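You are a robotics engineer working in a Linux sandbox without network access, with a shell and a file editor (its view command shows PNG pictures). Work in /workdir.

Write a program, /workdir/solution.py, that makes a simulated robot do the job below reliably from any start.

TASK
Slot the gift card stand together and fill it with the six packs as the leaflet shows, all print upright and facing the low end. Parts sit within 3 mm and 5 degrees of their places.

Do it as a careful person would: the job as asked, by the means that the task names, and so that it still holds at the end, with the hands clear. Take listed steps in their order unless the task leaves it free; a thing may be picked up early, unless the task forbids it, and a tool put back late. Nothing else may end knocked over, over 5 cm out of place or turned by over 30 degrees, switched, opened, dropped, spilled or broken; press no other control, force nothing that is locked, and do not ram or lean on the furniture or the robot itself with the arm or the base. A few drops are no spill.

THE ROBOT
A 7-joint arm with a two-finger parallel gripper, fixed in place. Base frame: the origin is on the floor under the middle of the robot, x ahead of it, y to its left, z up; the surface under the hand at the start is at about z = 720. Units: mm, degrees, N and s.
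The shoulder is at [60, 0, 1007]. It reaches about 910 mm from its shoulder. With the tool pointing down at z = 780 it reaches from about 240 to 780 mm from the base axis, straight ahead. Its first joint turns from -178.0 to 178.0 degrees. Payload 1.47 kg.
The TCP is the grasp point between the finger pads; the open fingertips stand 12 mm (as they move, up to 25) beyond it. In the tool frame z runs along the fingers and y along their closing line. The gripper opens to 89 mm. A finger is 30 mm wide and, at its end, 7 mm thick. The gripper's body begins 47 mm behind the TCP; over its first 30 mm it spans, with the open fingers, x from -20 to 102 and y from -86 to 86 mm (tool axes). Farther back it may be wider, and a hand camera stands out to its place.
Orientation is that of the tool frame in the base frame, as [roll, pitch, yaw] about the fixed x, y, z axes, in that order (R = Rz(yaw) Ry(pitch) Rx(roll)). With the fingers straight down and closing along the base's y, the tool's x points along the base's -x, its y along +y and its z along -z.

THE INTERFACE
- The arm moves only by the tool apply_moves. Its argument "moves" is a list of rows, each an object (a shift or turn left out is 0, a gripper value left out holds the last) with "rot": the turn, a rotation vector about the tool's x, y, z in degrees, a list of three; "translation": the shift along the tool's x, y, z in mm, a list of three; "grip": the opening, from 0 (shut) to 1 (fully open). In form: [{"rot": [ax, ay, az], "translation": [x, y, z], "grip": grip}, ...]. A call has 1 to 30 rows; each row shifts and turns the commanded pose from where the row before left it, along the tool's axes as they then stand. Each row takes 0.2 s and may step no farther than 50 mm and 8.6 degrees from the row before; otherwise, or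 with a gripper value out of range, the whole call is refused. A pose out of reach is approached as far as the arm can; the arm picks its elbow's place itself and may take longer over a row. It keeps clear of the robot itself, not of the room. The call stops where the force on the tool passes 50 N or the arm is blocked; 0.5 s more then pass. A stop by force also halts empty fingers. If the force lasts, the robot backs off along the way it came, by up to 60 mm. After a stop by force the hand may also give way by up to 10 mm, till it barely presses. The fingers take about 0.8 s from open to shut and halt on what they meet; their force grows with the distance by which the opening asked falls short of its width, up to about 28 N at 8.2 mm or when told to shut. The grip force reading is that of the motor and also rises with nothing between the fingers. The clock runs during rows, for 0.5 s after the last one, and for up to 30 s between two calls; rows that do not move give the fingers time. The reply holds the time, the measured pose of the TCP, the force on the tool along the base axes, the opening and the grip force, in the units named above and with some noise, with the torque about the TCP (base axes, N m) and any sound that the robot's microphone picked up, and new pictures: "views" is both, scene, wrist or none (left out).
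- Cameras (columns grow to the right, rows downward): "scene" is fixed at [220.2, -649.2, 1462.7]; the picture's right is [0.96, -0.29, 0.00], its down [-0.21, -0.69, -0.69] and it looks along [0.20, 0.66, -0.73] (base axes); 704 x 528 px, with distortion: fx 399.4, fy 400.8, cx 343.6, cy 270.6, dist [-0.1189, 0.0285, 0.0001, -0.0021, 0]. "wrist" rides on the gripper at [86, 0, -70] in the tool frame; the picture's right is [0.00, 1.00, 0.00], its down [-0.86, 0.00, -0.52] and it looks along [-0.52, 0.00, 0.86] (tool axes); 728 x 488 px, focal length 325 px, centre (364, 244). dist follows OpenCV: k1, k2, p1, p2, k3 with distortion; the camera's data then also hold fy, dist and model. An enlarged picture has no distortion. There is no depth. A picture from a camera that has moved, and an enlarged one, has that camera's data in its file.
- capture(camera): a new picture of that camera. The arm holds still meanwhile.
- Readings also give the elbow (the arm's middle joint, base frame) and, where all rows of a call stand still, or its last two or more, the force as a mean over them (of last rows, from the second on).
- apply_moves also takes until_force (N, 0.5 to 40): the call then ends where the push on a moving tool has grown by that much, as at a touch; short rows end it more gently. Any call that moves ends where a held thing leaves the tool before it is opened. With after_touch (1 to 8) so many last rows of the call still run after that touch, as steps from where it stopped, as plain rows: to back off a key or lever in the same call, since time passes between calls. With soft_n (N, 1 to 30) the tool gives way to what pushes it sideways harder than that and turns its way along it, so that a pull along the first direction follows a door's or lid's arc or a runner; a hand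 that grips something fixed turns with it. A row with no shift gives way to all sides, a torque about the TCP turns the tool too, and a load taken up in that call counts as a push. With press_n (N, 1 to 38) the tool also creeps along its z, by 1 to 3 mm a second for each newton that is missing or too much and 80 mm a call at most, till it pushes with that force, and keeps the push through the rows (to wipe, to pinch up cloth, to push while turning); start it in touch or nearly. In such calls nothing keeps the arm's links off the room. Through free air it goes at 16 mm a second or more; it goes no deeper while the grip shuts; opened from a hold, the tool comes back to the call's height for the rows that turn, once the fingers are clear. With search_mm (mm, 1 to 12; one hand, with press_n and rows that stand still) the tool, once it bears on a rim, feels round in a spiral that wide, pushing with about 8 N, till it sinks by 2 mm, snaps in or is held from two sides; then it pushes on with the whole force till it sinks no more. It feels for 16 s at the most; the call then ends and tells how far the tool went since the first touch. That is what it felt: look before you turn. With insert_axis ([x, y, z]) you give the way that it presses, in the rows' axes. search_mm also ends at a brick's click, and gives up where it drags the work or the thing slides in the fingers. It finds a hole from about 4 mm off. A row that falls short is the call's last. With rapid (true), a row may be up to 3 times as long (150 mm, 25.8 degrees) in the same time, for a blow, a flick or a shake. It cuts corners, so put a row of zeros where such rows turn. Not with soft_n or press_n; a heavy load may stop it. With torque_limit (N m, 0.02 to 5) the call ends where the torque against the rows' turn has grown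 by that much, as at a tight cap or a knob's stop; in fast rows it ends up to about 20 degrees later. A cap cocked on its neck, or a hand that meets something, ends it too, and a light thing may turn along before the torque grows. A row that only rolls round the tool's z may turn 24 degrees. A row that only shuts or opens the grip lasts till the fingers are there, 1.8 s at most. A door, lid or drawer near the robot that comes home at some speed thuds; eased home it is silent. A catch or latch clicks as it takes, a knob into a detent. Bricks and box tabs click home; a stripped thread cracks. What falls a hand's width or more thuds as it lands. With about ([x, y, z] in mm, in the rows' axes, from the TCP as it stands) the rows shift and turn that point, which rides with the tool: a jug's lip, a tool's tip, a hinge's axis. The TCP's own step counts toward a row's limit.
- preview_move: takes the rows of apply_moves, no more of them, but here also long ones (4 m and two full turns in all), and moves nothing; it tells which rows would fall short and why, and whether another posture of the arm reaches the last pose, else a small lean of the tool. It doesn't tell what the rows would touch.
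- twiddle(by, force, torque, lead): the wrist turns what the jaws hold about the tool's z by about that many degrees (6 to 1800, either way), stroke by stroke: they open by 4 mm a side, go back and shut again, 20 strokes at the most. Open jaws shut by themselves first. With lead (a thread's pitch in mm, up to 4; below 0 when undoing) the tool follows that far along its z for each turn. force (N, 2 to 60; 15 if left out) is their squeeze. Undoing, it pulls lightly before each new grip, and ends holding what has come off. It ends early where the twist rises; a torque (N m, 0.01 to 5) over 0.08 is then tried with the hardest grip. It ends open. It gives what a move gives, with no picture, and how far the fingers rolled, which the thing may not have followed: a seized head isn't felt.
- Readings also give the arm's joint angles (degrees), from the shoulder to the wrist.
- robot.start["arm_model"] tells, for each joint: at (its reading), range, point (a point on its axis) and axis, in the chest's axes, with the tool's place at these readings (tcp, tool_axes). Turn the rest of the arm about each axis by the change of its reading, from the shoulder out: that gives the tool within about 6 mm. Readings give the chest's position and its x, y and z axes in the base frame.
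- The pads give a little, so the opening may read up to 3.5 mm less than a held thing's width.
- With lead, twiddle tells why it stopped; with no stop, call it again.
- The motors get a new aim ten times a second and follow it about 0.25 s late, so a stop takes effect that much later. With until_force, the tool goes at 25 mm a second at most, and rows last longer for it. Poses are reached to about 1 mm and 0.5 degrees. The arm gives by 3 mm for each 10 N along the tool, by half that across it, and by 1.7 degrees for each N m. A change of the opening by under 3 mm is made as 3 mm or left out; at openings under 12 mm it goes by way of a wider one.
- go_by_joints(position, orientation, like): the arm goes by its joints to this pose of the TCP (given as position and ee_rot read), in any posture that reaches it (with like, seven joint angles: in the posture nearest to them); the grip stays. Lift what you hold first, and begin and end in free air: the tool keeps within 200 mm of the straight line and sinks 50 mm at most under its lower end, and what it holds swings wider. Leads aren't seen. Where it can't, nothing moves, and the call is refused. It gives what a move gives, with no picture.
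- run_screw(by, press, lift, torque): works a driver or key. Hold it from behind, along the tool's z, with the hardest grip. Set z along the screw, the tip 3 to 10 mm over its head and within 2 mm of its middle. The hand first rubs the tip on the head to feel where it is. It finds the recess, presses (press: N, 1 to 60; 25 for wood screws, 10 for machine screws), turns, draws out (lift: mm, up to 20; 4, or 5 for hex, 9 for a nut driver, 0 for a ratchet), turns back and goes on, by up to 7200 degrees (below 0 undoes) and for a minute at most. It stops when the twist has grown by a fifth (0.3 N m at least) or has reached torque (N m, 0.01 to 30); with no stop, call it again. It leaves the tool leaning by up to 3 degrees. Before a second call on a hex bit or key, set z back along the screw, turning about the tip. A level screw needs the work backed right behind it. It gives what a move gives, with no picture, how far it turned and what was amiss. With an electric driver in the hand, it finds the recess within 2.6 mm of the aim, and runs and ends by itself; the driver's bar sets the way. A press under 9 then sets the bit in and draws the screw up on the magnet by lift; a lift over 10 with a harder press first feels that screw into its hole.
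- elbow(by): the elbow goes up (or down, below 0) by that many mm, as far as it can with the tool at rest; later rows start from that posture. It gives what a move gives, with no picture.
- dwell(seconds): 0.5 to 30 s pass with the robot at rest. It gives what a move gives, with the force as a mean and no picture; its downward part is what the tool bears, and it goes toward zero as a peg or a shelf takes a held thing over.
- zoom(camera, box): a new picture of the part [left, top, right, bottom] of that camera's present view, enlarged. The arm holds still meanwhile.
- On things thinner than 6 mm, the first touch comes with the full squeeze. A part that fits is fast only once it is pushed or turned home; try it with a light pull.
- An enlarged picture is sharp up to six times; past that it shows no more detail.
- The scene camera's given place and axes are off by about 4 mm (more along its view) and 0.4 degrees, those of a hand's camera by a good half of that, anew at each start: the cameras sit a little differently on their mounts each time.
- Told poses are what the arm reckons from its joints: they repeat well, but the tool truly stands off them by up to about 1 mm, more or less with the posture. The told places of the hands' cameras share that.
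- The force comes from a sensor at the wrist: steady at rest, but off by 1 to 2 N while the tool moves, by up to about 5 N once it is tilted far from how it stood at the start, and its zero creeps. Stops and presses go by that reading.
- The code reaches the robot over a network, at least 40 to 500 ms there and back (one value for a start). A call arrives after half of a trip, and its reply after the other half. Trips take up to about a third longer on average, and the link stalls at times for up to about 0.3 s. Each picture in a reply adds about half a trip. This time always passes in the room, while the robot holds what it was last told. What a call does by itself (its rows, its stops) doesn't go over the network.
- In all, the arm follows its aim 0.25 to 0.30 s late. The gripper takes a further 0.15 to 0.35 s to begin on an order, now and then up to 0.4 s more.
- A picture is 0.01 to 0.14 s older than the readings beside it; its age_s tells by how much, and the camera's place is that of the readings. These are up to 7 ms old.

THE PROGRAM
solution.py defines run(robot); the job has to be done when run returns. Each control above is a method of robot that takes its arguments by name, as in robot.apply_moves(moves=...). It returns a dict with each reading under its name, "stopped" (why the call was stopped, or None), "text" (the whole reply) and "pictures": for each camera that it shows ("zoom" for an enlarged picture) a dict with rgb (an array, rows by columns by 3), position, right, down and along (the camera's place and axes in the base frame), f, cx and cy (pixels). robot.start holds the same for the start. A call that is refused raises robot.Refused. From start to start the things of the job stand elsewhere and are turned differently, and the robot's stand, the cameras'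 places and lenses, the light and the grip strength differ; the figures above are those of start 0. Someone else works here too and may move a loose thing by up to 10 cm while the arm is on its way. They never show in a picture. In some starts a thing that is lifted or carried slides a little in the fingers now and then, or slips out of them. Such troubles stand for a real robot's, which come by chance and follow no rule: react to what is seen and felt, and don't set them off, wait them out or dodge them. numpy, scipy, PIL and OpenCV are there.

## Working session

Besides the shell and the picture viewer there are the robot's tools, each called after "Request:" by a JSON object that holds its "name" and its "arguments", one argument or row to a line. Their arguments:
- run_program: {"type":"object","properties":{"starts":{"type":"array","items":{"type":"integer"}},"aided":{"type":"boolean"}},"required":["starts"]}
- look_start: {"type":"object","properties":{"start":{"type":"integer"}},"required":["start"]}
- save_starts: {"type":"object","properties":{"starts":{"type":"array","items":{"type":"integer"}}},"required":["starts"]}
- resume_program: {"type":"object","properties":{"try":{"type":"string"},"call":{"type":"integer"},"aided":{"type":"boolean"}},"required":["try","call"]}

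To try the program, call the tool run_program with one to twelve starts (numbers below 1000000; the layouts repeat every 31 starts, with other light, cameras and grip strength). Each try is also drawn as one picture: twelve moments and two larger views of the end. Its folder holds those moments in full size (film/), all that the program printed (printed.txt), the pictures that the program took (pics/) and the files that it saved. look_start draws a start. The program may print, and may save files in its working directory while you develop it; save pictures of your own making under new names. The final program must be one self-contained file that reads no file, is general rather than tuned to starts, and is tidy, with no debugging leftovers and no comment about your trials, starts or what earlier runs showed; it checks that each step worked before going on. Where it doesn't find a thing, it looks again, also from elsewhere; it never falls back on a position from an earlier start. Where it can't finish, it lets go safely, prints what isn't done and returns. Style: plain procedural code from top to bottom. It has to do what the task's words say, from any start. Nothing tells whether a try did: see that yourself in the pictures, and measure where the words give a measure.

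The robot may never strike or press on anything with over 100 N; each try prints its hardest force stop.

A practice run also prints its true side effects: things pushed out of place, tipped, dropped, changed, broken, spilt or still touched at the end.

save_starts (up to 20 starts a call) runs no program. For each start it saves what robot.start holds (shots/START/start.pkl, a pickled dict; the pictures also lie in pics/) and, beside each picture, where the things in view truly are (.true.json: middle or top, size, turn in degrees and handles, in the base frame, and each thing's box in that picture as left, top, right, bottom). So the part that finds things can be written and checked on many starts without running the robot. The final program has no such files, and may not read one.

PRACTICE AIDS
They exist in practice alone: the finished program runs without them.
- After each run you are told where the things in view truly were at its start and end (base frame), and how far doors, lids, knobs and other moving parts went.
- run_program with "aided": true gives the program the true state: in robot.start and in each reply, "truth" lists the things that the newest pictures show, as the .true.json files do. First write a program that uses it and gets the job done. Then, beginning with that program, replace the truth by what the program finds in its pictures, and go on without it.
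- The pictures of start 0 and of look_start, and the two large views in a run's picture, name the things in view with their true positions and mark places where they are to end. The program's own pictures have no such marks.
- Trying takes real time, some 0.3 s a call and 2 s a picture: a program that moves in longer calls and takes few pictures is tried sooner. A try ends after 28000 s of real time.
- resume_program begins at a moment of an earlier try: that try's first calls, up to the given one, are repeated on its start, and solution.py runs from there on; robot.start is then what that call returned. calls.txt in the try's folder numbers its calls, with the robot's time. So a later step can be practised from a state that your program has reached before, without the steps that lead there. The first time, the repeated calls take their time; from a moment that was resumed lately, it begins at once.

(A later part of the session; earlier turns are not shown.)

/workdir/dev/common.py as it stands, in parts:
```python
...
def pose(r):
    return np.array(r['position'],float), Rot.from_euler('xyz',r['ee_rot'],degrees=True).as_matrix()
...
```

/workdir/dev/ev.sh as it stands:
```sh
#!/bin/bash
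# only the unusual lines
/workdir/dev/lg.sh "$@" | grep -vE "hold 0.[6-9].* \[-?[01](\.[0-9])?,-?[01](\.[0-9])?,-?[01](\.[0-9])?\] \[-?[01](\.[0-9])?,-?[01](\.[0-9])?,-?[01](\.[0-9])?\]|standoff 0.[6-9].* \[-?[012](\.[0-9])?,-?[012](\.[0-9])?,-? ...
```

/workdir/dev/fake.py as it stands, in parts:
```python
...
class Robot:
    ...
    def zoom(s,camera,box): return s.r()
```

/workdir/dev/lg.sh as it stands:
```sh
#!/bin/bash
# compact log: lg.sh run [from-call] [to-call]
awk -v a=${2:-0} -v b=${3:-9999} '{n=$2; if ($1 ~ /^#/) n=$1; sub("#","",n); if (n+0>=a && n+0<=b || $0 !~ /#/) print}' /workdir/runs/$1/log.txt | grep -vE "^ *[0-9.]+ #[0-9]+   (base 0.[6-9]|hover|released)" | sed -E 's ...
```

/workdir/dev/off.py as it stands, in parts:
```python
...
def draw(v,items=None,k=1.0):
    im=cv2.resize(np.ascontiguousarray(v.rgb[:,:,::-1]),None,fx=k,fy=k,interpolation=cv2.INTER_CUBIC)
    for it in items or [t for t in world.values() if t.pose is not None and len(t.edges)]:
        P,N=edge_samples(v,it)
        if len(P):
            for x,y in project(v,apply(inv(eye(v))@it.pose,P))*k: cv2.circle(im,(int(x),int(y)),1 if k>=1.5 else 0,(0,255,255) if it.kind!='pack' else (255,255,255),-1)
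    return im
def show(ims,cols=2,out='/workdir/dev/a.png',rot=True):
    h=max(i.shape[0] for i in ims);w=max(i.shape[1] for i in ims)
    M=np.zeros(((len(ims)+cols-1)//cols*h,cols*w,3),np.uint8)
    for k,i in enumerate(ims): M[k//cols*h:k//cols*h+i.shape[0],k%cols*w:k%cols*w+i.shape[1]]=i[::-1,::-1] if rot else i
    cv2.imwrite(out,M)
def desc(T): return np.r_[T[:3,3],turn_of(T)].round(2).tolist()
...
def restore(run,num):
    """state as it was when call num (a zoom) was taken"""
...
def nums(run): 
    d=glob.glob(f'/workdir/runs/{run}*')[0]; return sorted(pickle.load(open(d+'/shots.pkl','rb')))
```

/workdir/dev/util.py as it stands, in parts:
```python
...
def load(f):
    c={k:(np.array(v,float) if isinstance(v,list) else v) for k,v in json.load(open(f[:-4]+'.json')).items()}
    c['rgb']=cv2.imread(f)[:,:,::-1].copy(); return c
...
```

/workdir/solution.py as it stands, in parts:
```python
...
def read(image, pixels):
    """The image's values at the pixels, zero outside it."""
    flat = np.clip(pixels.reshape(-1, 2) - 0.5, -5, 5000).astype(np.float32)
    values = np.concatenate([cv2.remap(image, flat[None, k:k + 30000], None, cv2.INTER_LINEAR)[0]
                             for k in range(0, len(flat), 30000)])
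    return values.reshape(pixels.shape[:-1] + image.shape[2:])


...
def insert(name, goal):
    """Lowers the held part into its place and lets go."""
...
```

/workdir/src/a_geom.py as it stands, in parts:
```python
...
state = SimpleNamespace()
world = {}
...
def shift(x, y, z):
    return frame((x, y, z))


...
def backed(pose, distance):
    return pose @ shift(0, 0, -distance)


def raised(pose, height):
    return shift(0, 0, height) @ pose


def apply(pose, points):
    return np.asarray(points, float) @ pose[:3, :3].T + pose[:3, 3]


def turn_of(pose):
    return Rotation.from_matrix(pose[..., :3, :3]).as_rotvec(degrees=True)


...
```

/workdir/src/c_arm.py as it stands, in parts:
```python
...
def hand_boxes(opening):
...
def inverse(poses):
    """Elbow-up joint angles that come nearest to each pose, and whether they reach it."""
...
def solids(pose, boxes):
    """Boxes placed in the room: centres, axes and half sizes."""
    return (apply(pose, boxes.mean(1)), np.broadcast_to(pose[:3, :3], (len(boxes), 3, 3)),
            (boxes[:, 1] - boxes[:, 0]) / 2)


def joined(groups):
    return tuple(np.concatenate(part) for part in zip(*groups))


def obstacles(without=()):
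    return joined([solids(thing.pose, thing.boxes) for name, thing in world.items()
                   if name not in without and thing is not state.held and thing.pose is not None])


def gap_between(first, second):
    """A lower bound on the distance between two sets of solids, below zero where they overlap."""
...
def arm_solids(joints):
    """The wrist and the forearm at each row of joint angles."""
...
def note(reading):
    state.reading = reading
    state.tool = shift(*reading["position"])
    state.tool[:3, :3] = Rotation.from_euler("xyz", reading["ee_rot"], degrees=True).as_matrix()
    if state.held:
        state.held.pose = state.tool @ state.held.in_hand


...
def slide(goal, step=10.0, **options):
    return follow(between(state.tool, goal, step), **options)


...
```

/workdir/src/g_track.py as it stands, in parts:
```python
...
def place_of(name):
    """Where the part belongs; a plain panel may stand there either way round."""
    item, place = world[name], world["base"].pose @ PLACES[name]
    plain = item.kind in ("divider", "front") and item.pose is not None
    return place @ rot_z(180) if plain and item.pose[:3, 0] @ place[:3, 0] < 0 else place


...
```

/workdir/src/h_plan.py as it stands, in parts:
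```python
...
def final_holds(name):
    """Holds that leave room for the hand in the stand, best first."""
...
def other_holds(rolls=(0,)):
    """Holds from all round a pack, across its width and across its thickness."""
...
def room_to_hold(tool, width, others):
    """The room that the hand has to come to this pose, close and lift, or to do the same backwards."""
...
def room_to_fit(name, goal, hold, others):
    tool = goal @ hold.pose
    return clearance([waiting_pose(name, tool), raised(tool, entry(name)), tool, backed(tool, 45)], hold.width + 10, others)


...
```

```bash
cd /workdir && echo 18; dev/ev.sh 017_start18 30; echo 0; dev/ev.sh 017_start0 30
```

```text
18
 109.8 #36 gripped 3.90 25.70
 141.6 #49 down e[-0.3,0.4,8.1] F[0.1,0.4,0.2] w3.9 STOP
 #50 apply_moves: the tool went since the first touch: [-1.3,1.3,-9] | stopped in row 3: it sank and bears again,or is held from two sides; the comman
 158.6 #50 searched e[-2.3,0.9,-0.8] F[0.7,-0.4,7.4] w3.9 STOP
 167.0 #55 PART right side w4 plumb0
 189.2 #62 gripped 3.90 26.70
 213.2 #77 PART header w4 plumb15
 227.8 #83 gripped 3.90 25.70
 260.1 #99 PART back divider w4 plumb62
 279.2 #106 gripped 3.90 25.80
 318.4 #122 PART front divider w4 plumb62
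 335.9 #128 gripped 3.90 26.00
 373.8 #144 PART front w4 plumb62
 390.7 #150 gripped 3.90 25.50
 399.0 #153 hold 0.87 [0.1,0.1,-2.9] [0.2,-2.2,0]
 423.9 #165 PART purple w58 plumb20
 454.1 #175 hold 0.78 [-0.3,2.1,-3.1] [-0.4,-0.1,0.2]
 474.9 #185 PART teal None
 474.9 #185 ASIDE teal w58 plumb30 [-280,-100,9] [-41.8,100.8,-100.8]
 533.2 #201 PART teal None
 533.2 #201 ASIDE teal w58 plumb0 [-280,-100,9] [-69.3,-69.3,69.3]
 570.0 #214 PART teal None
 570.0 #214 ASIDE teal w58 plumb30 [-280,-100,42.5] [0,0,0]
 602.8 #226 set down e[0,0.8,-0.1] F[0.2,-0.1,0.4] w58.0 STOP
 607.4 #228 PART teal w58 plumb20
 639.2 #239 hold 0.84 [0,2.1,-4.4] [-1.8,0,-0.1]
 659.9 #249 PART orange w58 plumb12
 689.6 #259 hold 0.79 [0,0.5,-2.6] [-0.6,-0.1,0]
 710.6 #269 PART green None
 710.6 #269 ASIDE green w58 plumb1 [-260,-100,9] [-69.3,-69.3,69.3]
 735.6 #276 gripped 59.10 27.70
 748.4 #281 set down e[-0.6,0.6,1.5] F[0.1,0.1,-0.5] w59.1 STOP
 752.9 #283 PART green None
 752.9 #283 ASIDE green w58 plumb30 [-260,-100,42.5] [0,0,0]
 791.1 #297 PART green w58 plumb20
 #305 apply_moves: heard: thud | stopped in row 20: the held thing left the tool; the commanded pose is now the measured one
 824.1 #308 LOST green F[0.1,0.6,0.1] w51.3 
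 856.0 #318 refind green 0.79 [-204.6,-9.3,14] [73.2,-43.6,-49.4]
 856.0 #318 print green [nan nan 0.19 1] 3 True
 856.0 #318 PART green None
 856.0 #318 ASIDE green w58 plumb7 [-240,-100,9] [-69.3,69.3,-69.3]
 880.2 #325 gripped 58.40 27.40
 #327 apply_moves: stopped in row 7: the held thing left the tool; the commanded pose is now the measured one
 885.2 #327 LOST green F[-0.1,0.7,0.3] w47.6 STOP
 908.3 #336 refind green 0.83 [-245.7,-92.6,7.3] [67.5,70.2,71.6]
 908.3 #336 print green [nan nan 1 0.24] 2 True
 908.3 #336 PART green None
 908.3 #336 ASIDE green w58 plumb44 [-240,-100,42.5] [0,0,0]
 944.6 #348 set down e[0.7,0.8,0.2] F[0.4,0.1,0.3] w58.0 STOP
 949.3 #350 PART green w58 plumb12
 999.4 #370 PART red None
 999.4 #370 ASIDE red w58 plumb0 [-240,-100,42.5] [0,0,0]
1040.8 #384 PART red w58 plumb12
1079.8 #403 PART blue w58 plumb12
1085.4 #406 standoff 0.33 [6.1,6,2.7] [-2.5,0.5,0.1]
1106.3 #414 refind blue 0.79 [-123.4,45.9,14.9] [53.4,61.2,80.8]
1106.3 #414 print blue [nan nan 1 0.21] 2 True
1106.3 #414 PART blue None
1106.3 #414 ASIDE blue w58 plumb17 [-180,-60,9] [0,-127.3,127.3]
1146.9 #428 PART blue None
1146.9 #428 ASIDE blue w58 plumb45 [-240,-100,42.5] [0,0,0]
1184.0 #442 PART blue w58 plumb12
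1212.5 #452 hold 0.70 [0.2,1.2,-3.2] [0.4,0,0]
1212.5 #452 base 0.36 [0.2,-3.2,0] [0,0,0.6]
1212.5 #452 BASE MOVED [-3.8,-9.8,0.5] [0,0,5.6]
0
 65.9 #30 left side 0.49 [129.2,-39.5,0] [0,0,90]
 65.9 #30 right side 0.46 [175.3,-40.4,0] [-0.2,-0.2,90.2]
 65.9 #30 front 0.62 [221.3,-39.9,0] [0.2,-0.2,-89.7]
 65.9 #30 front divider 0.64 [267.4,-40.1,0] [0.2,-0.2,-89.6]
 65.9 #30 back divider 0.64 [313.2,-40,0] [0.1,-0.1,-89.6]
 65.9 #30 header 0.69 [359.8,-39.4,0] [0.2,-0.2,-89.6]
 65.9 #30 leaflet 0.65 [-297 247 1] [-2 0.2 -0.2]
 65.9 #30 purple 0.76
 65.9 #30 teal 0.82
 65.9 #30 orange 0.65
 65.9 #30 green 0.65
 65.9 #30 red 0.79
 65.9 #30 blue 0.73
 65.9 #30 print purple [nan nan nan nan] 0 False
 65.9 #30 purple [-191.7,-120.9,43.1] [-0.4,-0.1,-9.1]
 65.9 #30 print teal [nan nan 0 0] 0 False
 65.9 #30 teal [-174.9,34.1,42.6] [-0.1,-0.2,172.2]
 65.9 #30 print orange [0 0 nan nan] 2 False
 65.9 #30 orange [-332.2,-102.2,43.4] [-0.3,-1.4,-25.9]
 65.9 #30 print green [nan nan 0.24 1] 3 True
 65.9 #30 green [-15.7,192.2,3.3] [-92.3,32.8,-34.8]
 65.9 #30 print red [nan nan 0 0] 0 False
 65.9 #30 red [-146.7,148.9,41.3] [-0.4,0,-128]
 65.9 #30 print blue [nan nan 1 0.17] 2 True
 65.9 #30 blue [-214.5,112.7,43.4] [0.8,0,-41.2]
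 65.9 #30 PART left side w4 plumb0
 129.0 #52 PART right side w4 plumb0
 165.0 #73 PART header w4 plumb15
 202.4 #91 down e[0.7,0.2,4] F[1.1,-0.4,3.4] w4.0 
 202.4 #92 above 4.42
 211.3 #96 PART back divider w4 plumb62
 274.6 #121 PART front divider w4 plumb62
 328.5 #144 PART front w4 plumb62
 366.6 #161 hold 0.89 [-0.9,0.1,-2.4] [0.1,0.5,0]
 377.2 #165 PART purple None
 377.2 #165 ASIDE purple w58 plumb0 [-180,-60,42.5] [0,0,0]
 383.3 #168 print purple [0 0 nan nan] 2 False
 383.3 #168 PART purple w58 plumb20
 400.4 #175 gripped 57.90 18.90
 429.6 #188 PART teal w58 plumb20
 447.6 #195 gripped 57.90 19.50
 479.8 #209 PART orange w58 plumb20
 501.4 #216 gripped 57.90 18.70
 541.2 #231 placed orange 0.64 [-0.6,-0.7,-0.5] [2,-0.2,-0.2]
 541.2 #231 PART green None
 541.2 #231 ASIDE green w58 plumb10 [-180,0,9] [-41.8,-100.8,100.8]
 555.3 #235 standoff 0.17 [-5,-3.9,4.6] [-2.6,3.2,-0.6]
 576.3 #244 refind green 0.74 [38.9,254.4,0.2] [83.3,-37.3,-35.9]
 576.3 #244 print green [nan nan 0.26 1] 3 True
 576.3 #244 PART green None
 576.3 #244 ASIDE green w58 plumb14 [-180,0,9] [-41.8,-100.8,100.8]
 599.9 #251 gripped 57.90 21.40
 623.6 #259 PART green w58 plumb62
 637.9 #265 gripped 57.90 19.40
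 671.2 #280 PART red w58 plumb12
 691.7 #287 gripped 57.90 19.40
 724.8 #301 PART blue w58 plumb21
 751.7 #310 gripped 57.90 19.50
```

```bash
cd /workdir/dev && python3 - <<'E'
from off import *
print([n for n in nums('017_start24') if 150<n<210])
ims=[]
def tr(v):
    B=world['base'].pose
    for t in v.truth:
        if 'divider' in t['name']: print('   truth',apply(inv(B),t['centre']).round(1),t['yaw'],t.get('tilt'))
for n,m in ((158,160),(162,166),(166,168),(170,174),(174,176),(178,182)):
    restore('017_start24',m); ih=state.held.in_hand
    v=restore('017_start24',n); it=state.held; it.pose=state.tool@ih
    P=inv(world['base'].pose)@it.pose
    print(n,'est',apply(P,(0,0,32)).round(1),turn_of(P).round(1)); tr(v)
    if n in (162,166,170): ims.append(draw(v,[it],1.7)[:,320:920])
show(ims,3,rot=False)
E
```

```text
[152, 158, 160, 161, 162, 166, 168, 169, 170, 174, 176, 177, 178, 182, 184, 185, 186, 190, 192, 193, 194, 198, 202, 203, 204]
158 est [  8.3 -30.2 239.3] [-1.2 -5.  -0.5]
   truth [  3.6 -29.2 231.7] -45.0 2
   truth [-0.1 12.6 59.7] -45.0 0
162 est [ -0.9 -29.4 107.8] [0.  0.8 0.4]
   truth [ -4.7 -27.7 102.6] -45.0 3
   truth [ 0.8 13.3 59.6] -45.0 0
166 est [ -0.  -14.7  80.8] [0.3 0.2 0.4]
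   truth [ -3.6 -13.5  74.6] -45.0 3
   truth [ 0.6 13.4 59.6] -45.0 0
170 est [  3.9 -14.8 109.8] [-0.1  0.3  0.4]
   truth [ -3.6 -13.5 103.6] -45.0 2
   truth [ 0.6 13.4 59.6] -45.0 0
174 est [ -2.2 -14.1  80.6] [-0.1 -1.   0.3]
   truth [ -6.3 -13.4  73.6] -45.0 2
   truth [ 0.7 13.5 59.6] -45.0 0
178 est [  1.8 -14.  111.4] [ 0.  -0.5  0.2]
   truth [ -7.  -12.8 103.6] -45.0 2
   truth [ 0.7 13.5 59.6] -45.0 0
```

View /workdir/dev/a.png

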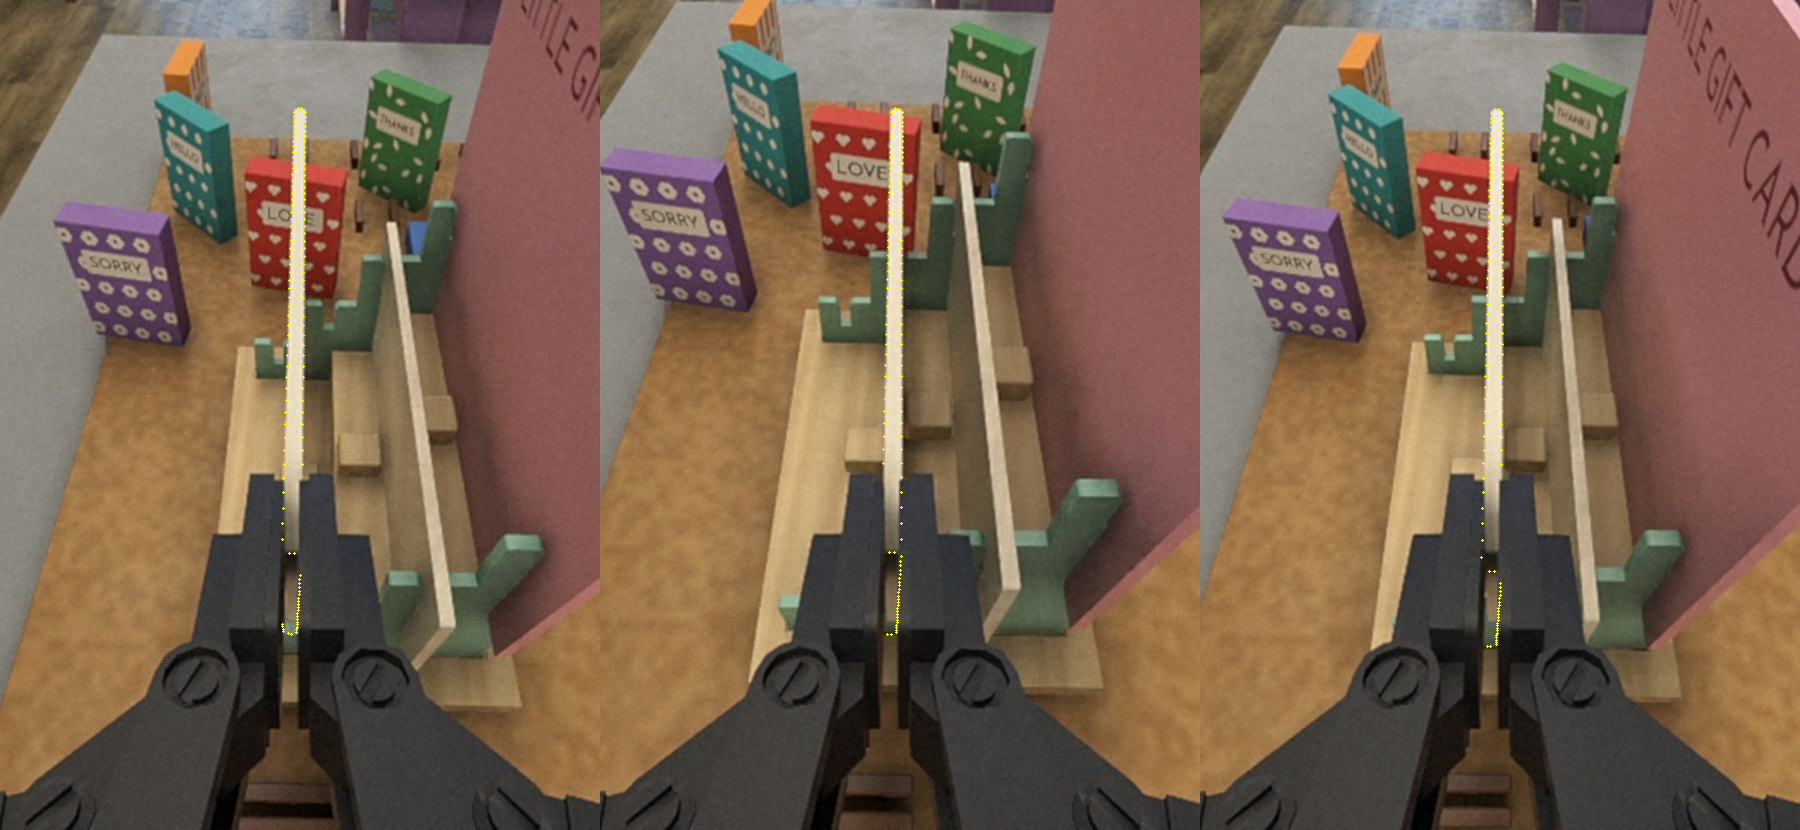

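```bash
cd /workdir/dev && python3 - <<'E'
import pickle,numpy as np,glob,cv2
ims=[]
for s in range(31):
    st=pickle.load(open(f'/workdir/shots/{s}/start.pkl','rb')); c=st['pictures']['scene']
    print(s,np.round(c['position']).astype(int).tolist(),np.round(c['along'],2).tolist(),c['rgb'].shape[:2],round(c['f']),end=' | ' if s%2==0 else '\n')
    if s in (0,5,9,10,14,18,20,24,27): ims.append(cv2.resize(c['rgb'][:,:,::-1],(600,450)))
print(); print({k:v for k,v in c.items() if k!='rgb'})
cv2.imwrite('a.png',np.vstack([np.hstack(ims[i:i+3]) for i in (0,3,6)]))
E
```

```text
0 [220, -649, 1463] [0.2, 0.66, -0.73] (528, 704) 399 | 1 [220, -499, 1303] [0.0, 0.81, -0.59] (528, 704) 355
2 [220, -499, 1463] [0.17, 0.65, -0.74] (528, 704) 388 | 3 [400, 649, 1303] [0.4, -0.76, -0.51] (528, 704) 406
4 [400, 500, 1462] [-0.07, -0.21, -0.98] (528, 704) 387 | 5 [400, -500, 1462] [-0.21, 0.46, -0.86] (528, 704) 367
6 [400, -649, 1463] [0.15, 0.78, -0.61] (528, 704) 415 | 7 [400, -499, 1462] [-0.17, 0.45, -0.88] (528, 704) 402
8 [50, -649, 1463] [0.21, 0.63, -0.75] (528, 704) 342 | 9 [401, -499, 1463] [0.56, 0.74, -0.38] (528, 704) 319
10 [400, -499, 1463] [0.3, 0.88, -0.38] (528, 704) 348 | 11 [401, -499, 1303] [0.53, 0.47, -0.7] (528, 704) 280
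12 [220, -499, 1303] [0.07, 0.67, -0.74] (528, 704) 335 | 13 [221, -499, 1303] [0.44, 0.51, -0.74] (528, 704) 352
14 [50, -649, 1463] [0.1, 0.84, -0.53] (528, 704) 355 | 15 [220, -650, 1462] [0.38, 0.44, -0.82] (528, 704) 330
16 [50, -499, 1303] [0.39, 0.52, -0.76] (528, 704) 351 | 17 [220, -649, 1463] [0.35, 0.56, -0.75] (528, 704) 312
18 [221, -499, 1463] [0.45, 0.76, -0.47] (528, 704) 358 | 19 [221, -500, 1462] [0.5, 0.33, -0.8] (528, 704) 324
20 [400, -500, 1302] [0.12, 0.38, -0.92] (528, 704) 355 | 21 [400, -499, 1463] [0.22, 0.87, -0.44] (528, 704) 401
22 [51, -649, 1463] [0.53, 0.5, -0.68] (528, 704) 364 | 23 [400, 650, 1462] [0.21, -0.42, -0.88] (528, 704) 407
24 [400, -499, 1463] [-0.04, 0.7, -0.71] (528, 704) 386 | 25 [400, -499, 1463] [0.12, 0.89, -0.43] (528, 704) 404
26 [220, -649, 1303] [0.44, 0.8, -0.41] (528, 704) 428 | 27 [400, 499, 1462] [-0.25, -0.47, -0.85] (528, 704) 316
28 [220, -499, 1303] [0.39, 0.51, -0.76] (528, 704) 289 | 29 [51, -649, 1303] [0.48, 0.71, -0.52] (528, 704) 348
30 [400, -499, 1463] [-0.3, 0.72, -0.62] (528, 704) 344 | 
{'position': array([ 399.7, -499.1, 1462.7]), 'right': array([0.9249, 0.3803, 0.    ]), 'down': array([ 0.2372, -0.5769, -0.7816]), 'along': array([-0.2972,  0.7229, -0.6238]), 'f': 344.3, 'cx': 343.6, 'cy': 270.6, 'fy': 345.5, 'dist': array([-1.189e-01,  2.850e-02,  1.000e-04, -2.100e-03,  0.000e+00]), 'model': 'radial', 'age_s': 0.026}
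```

View /workdir/dev/a.png

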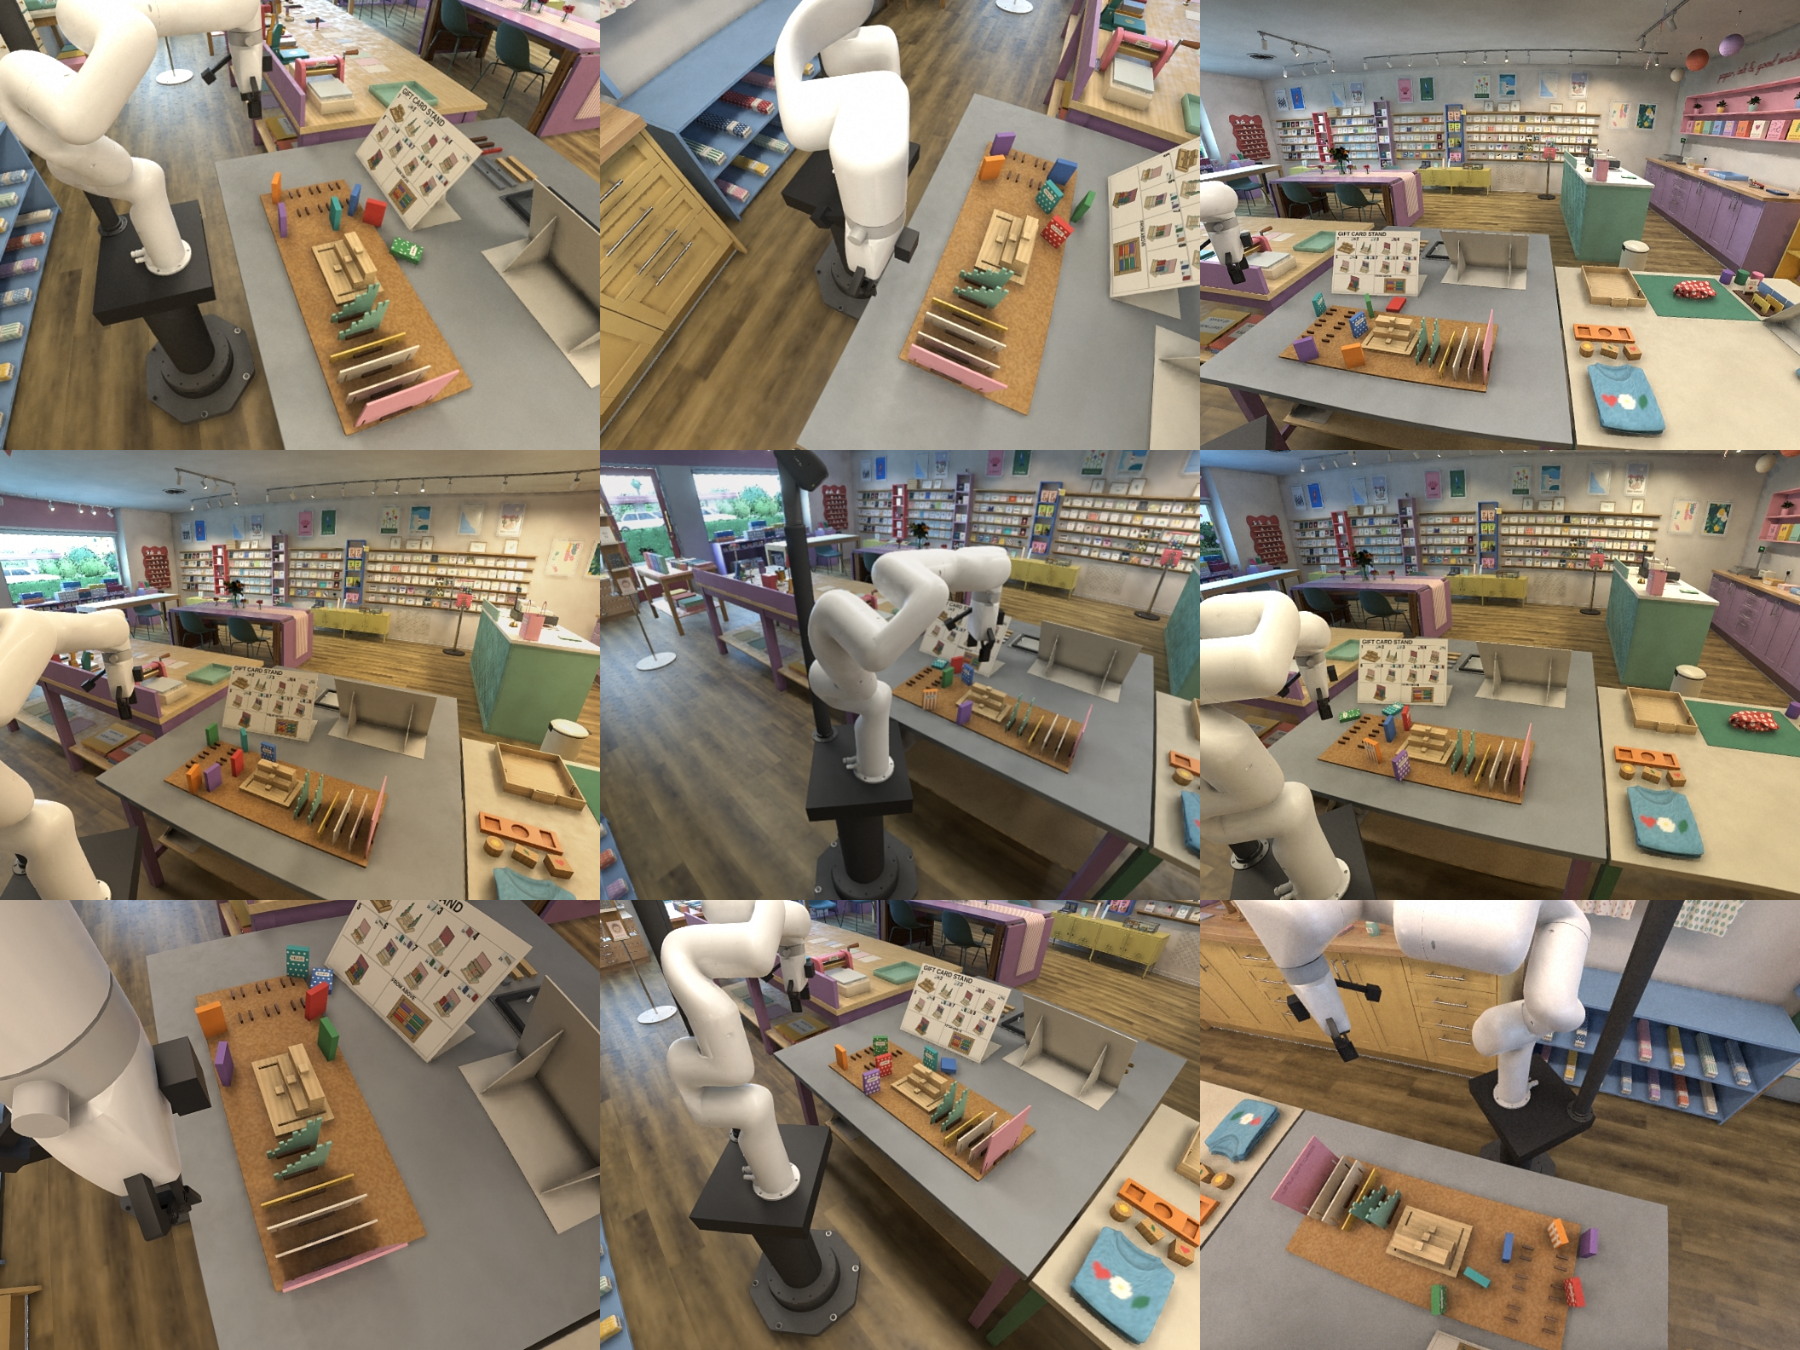

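```bash
cd /workdir && python3 - <<'E'
import sys; sys.path.insert(0,'dev')
from off import *
restore('017_start9',98)
head=open('src/a_geom.py').read()+open('src/c_arm.py').read()
open('solution.py','w').write(head+f'''
B=np.array({world['base'].pose.tolist()}); H=np.array({state.held.in_hand.tolist()})
def run(robot):
    state.robot=robot; state.held=None; note(robot.start)
    def at(h,x=0,y=0): return B@shift(x,39+y,56+h)@inv(H)
    def where(): return (inv(B)@state.tool@H)[:3,3]-(0,39,56)
    def tilt(): return [t['tilt'] for t in robot.zoom(camera='wrist',box=[0,0,728,488])['truth'] if 'side' in t['name'] or 'header' in t['name']]
    slide(at(60),5); slide(at(46),2.3,until_force=6)
    for x,f,step in ((0,2,0.8),(-1.5,2,0.8),(1.5,2,0.8),(-3,2,0.8),(3,2,0.8),(-5,2,0.8),(5,1.5,0.8),(-7,2.5,0.8),(7,2,1.5)):
        slide(at(46,x),2)
        ok=slide(at(33,x),step,until_force=f); r=state.reading
        print(x,f,step,ok,where().round(1),r['contact_force'],r['ft_torque'],round(r['t'],1),tilt())
        slide(raised(state.tool,46-where()[2]),3)
''')
E
```

```text
(no output)
```

Request:
{"name": "resume_program", "arguments": {
  "try": "017_start9",
  "call": 98,
  "aided": true
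}}

```text
start 9: the program ran to its end; ended at 272 s after 38 calls; force stops 0; side effects: cs header is still touched; picture: runs/018_start9/film.png
truly, at the start (base frame, mm): stepped side panel middle [619.0, 187.0, 789.0], turned -45.0 degrees; stepped side panel middle [651.0, 155.0, 789.0], turned -45.0 degrees; low front panel middle [684.0, 122.0, 747.0], turned -135.0 degrees; divider panel middle [716.0, 90.0, 761.0], turned -135.0 degrees; divider panel middle [749.0, 57.0, 761.0], turned -135.0 degrees; tall header panel middle [781.0, 25.0, 805.0], turned -135.0 degrees; gift card pack middle [641.0, 513.0, 729.0], turned 137.0 degrees; gift card pack middle [466.0, 415.0, 771.0], turned 29.0 degrees; gift card pack middle [416.0, 267.0, 771.0], turned 163.0 degrees; gift card pack middle [530.0, 510.0, 771.0], turned 84.0 degrees; gift card pack middle [284.0, 386.0, 771.0], turned 172.0 degrees; gift card pack middle [353.0, 653.0, 762.0], turned 61.0 degrees
truly, at the end (base frame, mm): stepped side panel middle [497.0, 367.0, 797.0], turned -45.0 degrees; stepped side panel middle [614.0, 249.0, 797.0], turned -45.0 degrees; low front panel middle [684.0, 122.0, 747.0], turned -135.0 degrees; divider panel middle [716.0, 90.0, 761.0], turned -135.0 degrees; divider panel middle [749.0, 57.0, 761.0], turned -135.0 degrees; tall header panel middle [587.0, 332.0, 924.0], turned -45.0 degrees; gift card pack middle [753.0, 249.0, 738.0], turned 180.0 degrees; gift card pack middle [466.0, 415.0, 771.0], turned 29.0 degrees; gift card pack middle [416.0, 267.0, 771.0], turned 163.0 degrees; gift card pack middle [530.0, 510.0, 771.0], turned 84.0 degrees; gift card pack middle [284.0, 386.0, 771.0], turned 172.0 degrees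; gift card pack middle [353.0, 653.0, 762.0], turned 61.0 degrees; stepped stand base middle [555.0, 308.0, 771.0], turned -45.0 degrees; card stand kit board middle [555.0, 308.0, 732.0], turned -45.0 degrees
0 2 0.8 True [ 0.8 -0.1 33.2] [-0.5, 0.7, 1.6] [0.2, 0.02, -0.06] 220.9 [8, 3, 3]
-1.5 2 0.8 True [-0.5 -0.6 33.8] [-0.2, -1.0, -0.2] [-0.12, -0.34, -0.03] 228.6 [9, 4, 3]
1.5 2 0.8 True [ 1.7 -0.7 32.6] [-1.1, 0.1, 0.2] [0.0, -0.17, -0.03] 236.1 [9, 3, 4]
-3 2 0.8 False [-3.1  0.1 43.7] [-0.7, 0.2, 1.0] [-0.1, -0.19, 0.0] 241.8 [9, 0, 3]
3 2 0.8 False [ 2.6  0.7 43.4] [-1.0, 0.2, 0.5] [-0.12, -0.17, -0.01] 246.6 [9, 0, 3]
-5 2 0.8 False [-4.9  0.2 43.5] [-1.0, 0.5, 0.6] [-0.13, -0.22, -0.02] 251.5 [9, 0, 3]
5 1.5 0.8 True [ 5.7 -0.9 34. ] [-1.0, 0.3, -0.7] [-0.06, -0.17, -0.01] 259.0 [9, 0, 3]
-7 2.5 0.8 False [-6.1  0.6 43.5] [-1.2, 0.3, 0.4] [-0.11, -0.22, -0.01] 265.3 [9, 0, 3]
7 2 1.5 False [ 8.   0.1 42.4] [-1.2, 0.2, 0.3] [-0.06, -0.18, -0.03] 270.4 [9, 10, 3]
```

```bash
cd /workdir && python3 - <<'E'
s=open('solution.py').read()
s=s[:s.index("    slide(at(60),5)")]+'''
    def tr(): return [(apply(inv(B),t['centre']).round(1).tolist(),t['tilt']) for t in robot.zoom(camera='wrist',box=[0,0,728,488])['truth'] if 'side' in t['name'] or 'header' in t['name']]
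    slide(at(62),5)
    for h in (58,54,50,46,44,43,42,41,40,39,38,37,36,34):
        slide(at(h),2); r=state.reading
        print(h,where().round(1),(B[:3,:3].T@r['contact_force']).round(1),(B[:3,:3].T@r['ft_torque']).round(2),tr())
'''
open('solution.py','w').write(s)
E
```

```text
(no output)
```

Request:
{"name": "resume_program", "arguments": {
  "try": "017_start9",
  "call": 98,
  "aided": true
}}

```text
start 9: the program ran to its end; ended at 232 s after 29 calls; force stops 0; side effects: cs header is still touched; picture: runs/019_start9/film.png
truly, at the start (base frame, mm): stepped side panel middle [619.0, 187.0, 789.0], turned -45.0 degrees; stepped side panel middle [651.0, 155.0, 789.0], turned -45.0 degrees; low front panel middle [684.0, 122.0, 747.0], turned -135.0 degrees; divider panel middle [716.0, 90.0, 761.0], turned -135.0 degrees; divider panel middle [749.0, 57.0, 761.0], turned -135.0 degrees; tall header panel middle [781.0, 25.0, 805.0], turned -135.0 degrees; gift card pack middle [641.0, 513.0, 729.0], turned 137.0 degrees; gift card pack middle [466.0, 415.0, 771.0], turned 29.0 degrees; gift card pack middle [416.0, 267.0, 771.0], turned 163.0 degrees; gift card pack middle [530.0, 510.0, 771.0], turned 84.0 degrees; gift card pack middle [284.0, 386.0, 771.0], turned 172.0 degrees; gift card pack middle [353.0, 653.0, 762.0], turned 61.0 degrees
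truly, at the end (base frame, mm): stepped side panel middle [503.0, 360.0, 797.0], turned -45.0 degrees; stepped side panel middle [607.0, 256.0, 797.0], turned -45.0 degrees; low front panel middle [684.0, 122.0, 747.0], turned -135.0 degrees; divider panel middle [716.0, 90.0, 761.0], turned -135.0 degrees; divider panel middle [749.0, 57.0, 761.0], turned -135.0 degrees; tall header panel middle [584.0, 336.0, 910.0], turned -45.0 degrees; gift card pack middle [753.0, 249.0, 738.0], turned 180.0 degrees; gift card pack middle [466.0, 415.0, 771.0], turned 29.0 degrees; gift card pack middle [416.0, 267.0, 771.0], turned 163.0 degrees; gift card pack middle [530.0, 510.0, 771.0], turned 84.0 degrees; gift card pack middle [284.0, 386.0, 771.0], turned 172.0 degrees; gift card pack middle [353.0, 653.0, 762.0], turned 61.0 degrees; stepped stand base middle [555.0, 308.0, 771.0], turned -45.0 degrees; card stand kit board middle [555.0, 308.0, 732.0], turned -45.0 degrees; card stand leaflet middle [636.0, 727.0, 853.0], turned -38.0 degrees
58 [ 0.2  0.4 58.6] [-0.8 -0.6 -0.4] [ 0.1  -0.16 -0.03] [([-73.6, -1.0, 51.6], 0), ([73.5, -0.4, 51.6], 0), ([0.5, 38.3, 189.6], 0)]
54 [-1.1  0.3 54.2] [-0.7 -0.7 -0.4] [ 0.11 -0.16 -0.03] [([-73.6, -1.0, 51.6], 0), ([73.5, -0.4, 51.6], 0), ([-0.3, 39.0, 185.6], 1)]
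50 [ 0.8  0.6 50.4] [-0.9 -0.6 -0.3] [ 0.11 -0.19 -0.02] [([-73.6, -1.0, 51.6], 0), ([73.5, -0.4, 51.6], 0), ([1.2, 39.0, 181.6], 0)]
46 [-0.7 -1.7 45.4] [-0.6 -0.8 -0.5] [ 0.13 -0.13 -0.03] [([-73.6, -1.0, 51.6], 0), ([73.5, -0.4, 51.6], 0), ([-0.2, 37.6, 176.6], 1)]
44 [ 1.2  0.5 43.5] [-1.  -0.7 -0.4] [ 0.11 -0.19 -0.03] [([-73.6, -1.0, 51.6], 0), ([73.5, -0.4, 51.6], 0), ([1.2, 39.0, 175.6], 0)]
43 [-0.8 -0.7 44.1] [-0.6 -0.6 -0.5] [ 0.1  -0.13 -0.03] [([-73.6, -1.0, 51.6], 0), ([73.5, -0.4, 51.6], 0), ([-0.2, 37.6, 175.6], 0)]
42 [-0.1  0.6 41.7] [-0.6 -0.6  0. ] [ 0.1  -0.17 -0.03] [([-73.6, -1.0, 51.6], 0), ([73.5, -0.4, 51.6], 0), ([1.2, 39.0, 173.6], 0)]
41 [ 0.8  0.5 41.1] [-0.8 -0.6 -0.4] [ 0.09 -0.18 -0.03] [([-73.6, -1.0, 51.6], 0), ([73.5, -0.4, 51.6], 0), ([1.2, 39.0, 172.6], 0)]
40 [-0.2 -0.5 40. ] [-0.8 -0.9 -0.1] [ 0.12 -0.18 -0.03] [([-73.6, -1.0, 51.6], 0), ([73.5, -0.4, 51.6], 0), ([0.5, 38.3, 171.6], 0)]
39 [-0.4  0.6 38.6] [-0.6 -0.6 -0.3] [ 0.11 -0.15 -0.03] [([-73.6, -1.0, 51.6], 0), ([73.5, -0.4, 51.6], 0), ([-0.2, 39.0, 170.6], 0)]
38 [-0.4 -0.6 38.7] [-0.9 -0.5 -0.4] [ 0.09 -0.18 -0.02] [([-73.6, -1.0, 51.6], 0), ([73.5, -0.4, 51.6], 0), ([0.5, 38.3, 170.6], 0)]
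37 [ 0.5  0.5 36.1] [-0.7 -0.7 -0.3] [ 0.09 -0.16 -0.02] [([-73.6, -1.0, 51.6], 0), ([74.2, 0.3, 51.6], 0), ([1.2, 39.0, 167.6], 0)]
36 [-0.4 -0.4 37. ] [-0.8 -0.9 -0.5] [ 0.13 -0.18 -0.04] [([-73.6, -1.0, 51.6], 0), ([73.5, -0.4, 51.6], 0), ([0.5, 38.3, 168.6], 0)]
34 [-0.4  0.9 33.2] [-0.9 -0.6 -0.6] [ 0.11 -0.18 -0.03] [([-73.6, -1.0, 51.6], 0), ([73.5, -0.4, 51.6], 0), ([0.5, 39.7, 164.6], 0)]
```

```bash
cd /workdir/dev && cat > q2.py <<'E'
from off import *
np.set_printoptions(precision=1,suppress=True,linewidth=160)
def why(tool,width,skip):
    j,ok=inverse(tool); g=joined([solids(tool,hand_boxes(width))]+arm_solids(j))
    return ok[0],j[0].round().tolist(),[(n,round(float(gap_between(g,solids(t.pose,t.boxes))),1)) for n,t in world.items() if n!=skip and t.pose is not None and gap_between(g,solids(t.pose,t.boxes))<4]
if __name__=='__main__':
    N=nums('017_start20'); n=[k for k in N if k>180][0]; restore('017_start20',n); name='purple'; it=world[name]; o=obstacles([name]); print(desc(inv(world['board'].pose)@it.pose))
    for h in final_holds(name):
        print(round(room_to_hold(it.pose@h.taking,58,o),1),round(room_to_fit(name,place_of(name),h,o),1),why(it.pose@h.taking,74,name),why(backed(it.pose@h.taking,55),74,name)[2])
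    name='blue'; it=world[name]; o=obstacles([name])
    R=sorted([(room_to_hold(it.pose@h.taking,h.width,o),k,h) for k,h in enumerate(other_holds((0,7,-7,12,-12,20,-20)))],key=lambda r:-r[0])
    for r,k,h in R[:3]: print(round(r,1),why(it.pose@h.taking,h.width+16,name))
    ims=[draw(restore('017_start20',n),[world['blue'],world['leaflet']],1.2) for n in (22,24)]
    N=nums('017_start10'); print([k for k in N if 205<k<250])
    restore('017_start10',247); name='purple'; it=world[name]; o=obstacles([name]); p=it.pose
    R=sorted([(room_to_hold(it.pose@h.taking,h.width,o),k,h) for k,h in enumerate(other_holds((0,7,-7,12,-12,20,-20)))],key=lambda r:-r[0])
    for r,k,h in R[:3]: print(round(r,1),why(it.pose@h.taking,h.width+16,name))
    for n in (216,243):
        v=restore('017_start10',n); world['purple'].pose=p; ims.append(draw(v,[world['purple']],1.2))
    show(ims,2)
E
python3 q2.py
```

```text
[-89.02, -120.24, 42.37, 0.34, -0.27, -21.59]
-inf 5.7 (np.False_, [-14.0, -9.0, 0.0, 160.0, -18.0, 15.0, -156.0], []) []
-inf -inf (np.False_, [-14.0, -2.0, 0.0, 160.0, -152.0, 15.0, -21.0], []) []
-inf 5.4 (np.False_, [-14.0, -10.0, 0.0, 160.0, -6.0, 20.0, -168.0], []) []
-inf -inf (np.False_, [-15.0, -4.0, 0.0, 160.0, -162.0, 15.0, -13.0], []) []
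-inf -inf (np.False_, [-15.0, -8.0, 0.0, 160.0, -165.0, 15.0, -10.0], []) []
-inf 1.7 (np.False_, [-14.0, -11.0, 0.0, 160.0, -2.0, 27.0, -172.0], []) []
-0.0 (np.True_, [9.0, 47.0, 0.0, 89.0, 21.0, 38.0, -72.0], [('table', 3.7), ('board', -4.6), ('teal', -2.5)])
-0.3 (np.True_, [10.0, 43.0, 0.0, 97.0, 19.0, 27.0, -70.0], [('table', 2.8), ('board', -5.7), ('teal', -3.0)])
-0.8 (np.True_, [7.0, 51.0, 0.0, 79.0, 22.0, 50.0, -74.0], [('table', 1.9), ('board', 3.3), ('teal', -0.3)])Traceback (most recent call last):
  File "/workdir/dev/q2.py", line 13, in <module>
    ims=[draw(restore('017_start20',n),[world['blue'],world['leaflet']],1.2) for n in (22,24)]
              ~~~~~~~^^^^^^^^^^^^^^^^^
  File "/workdir/dev/off.py", line 37, in restore
    shots,fs=_cache[d]; keys=sorted(shots); sh=shots[num]; f=fs[keys.index(num)]
                                               ~~~~~^^^^^
KeyError: 22
```

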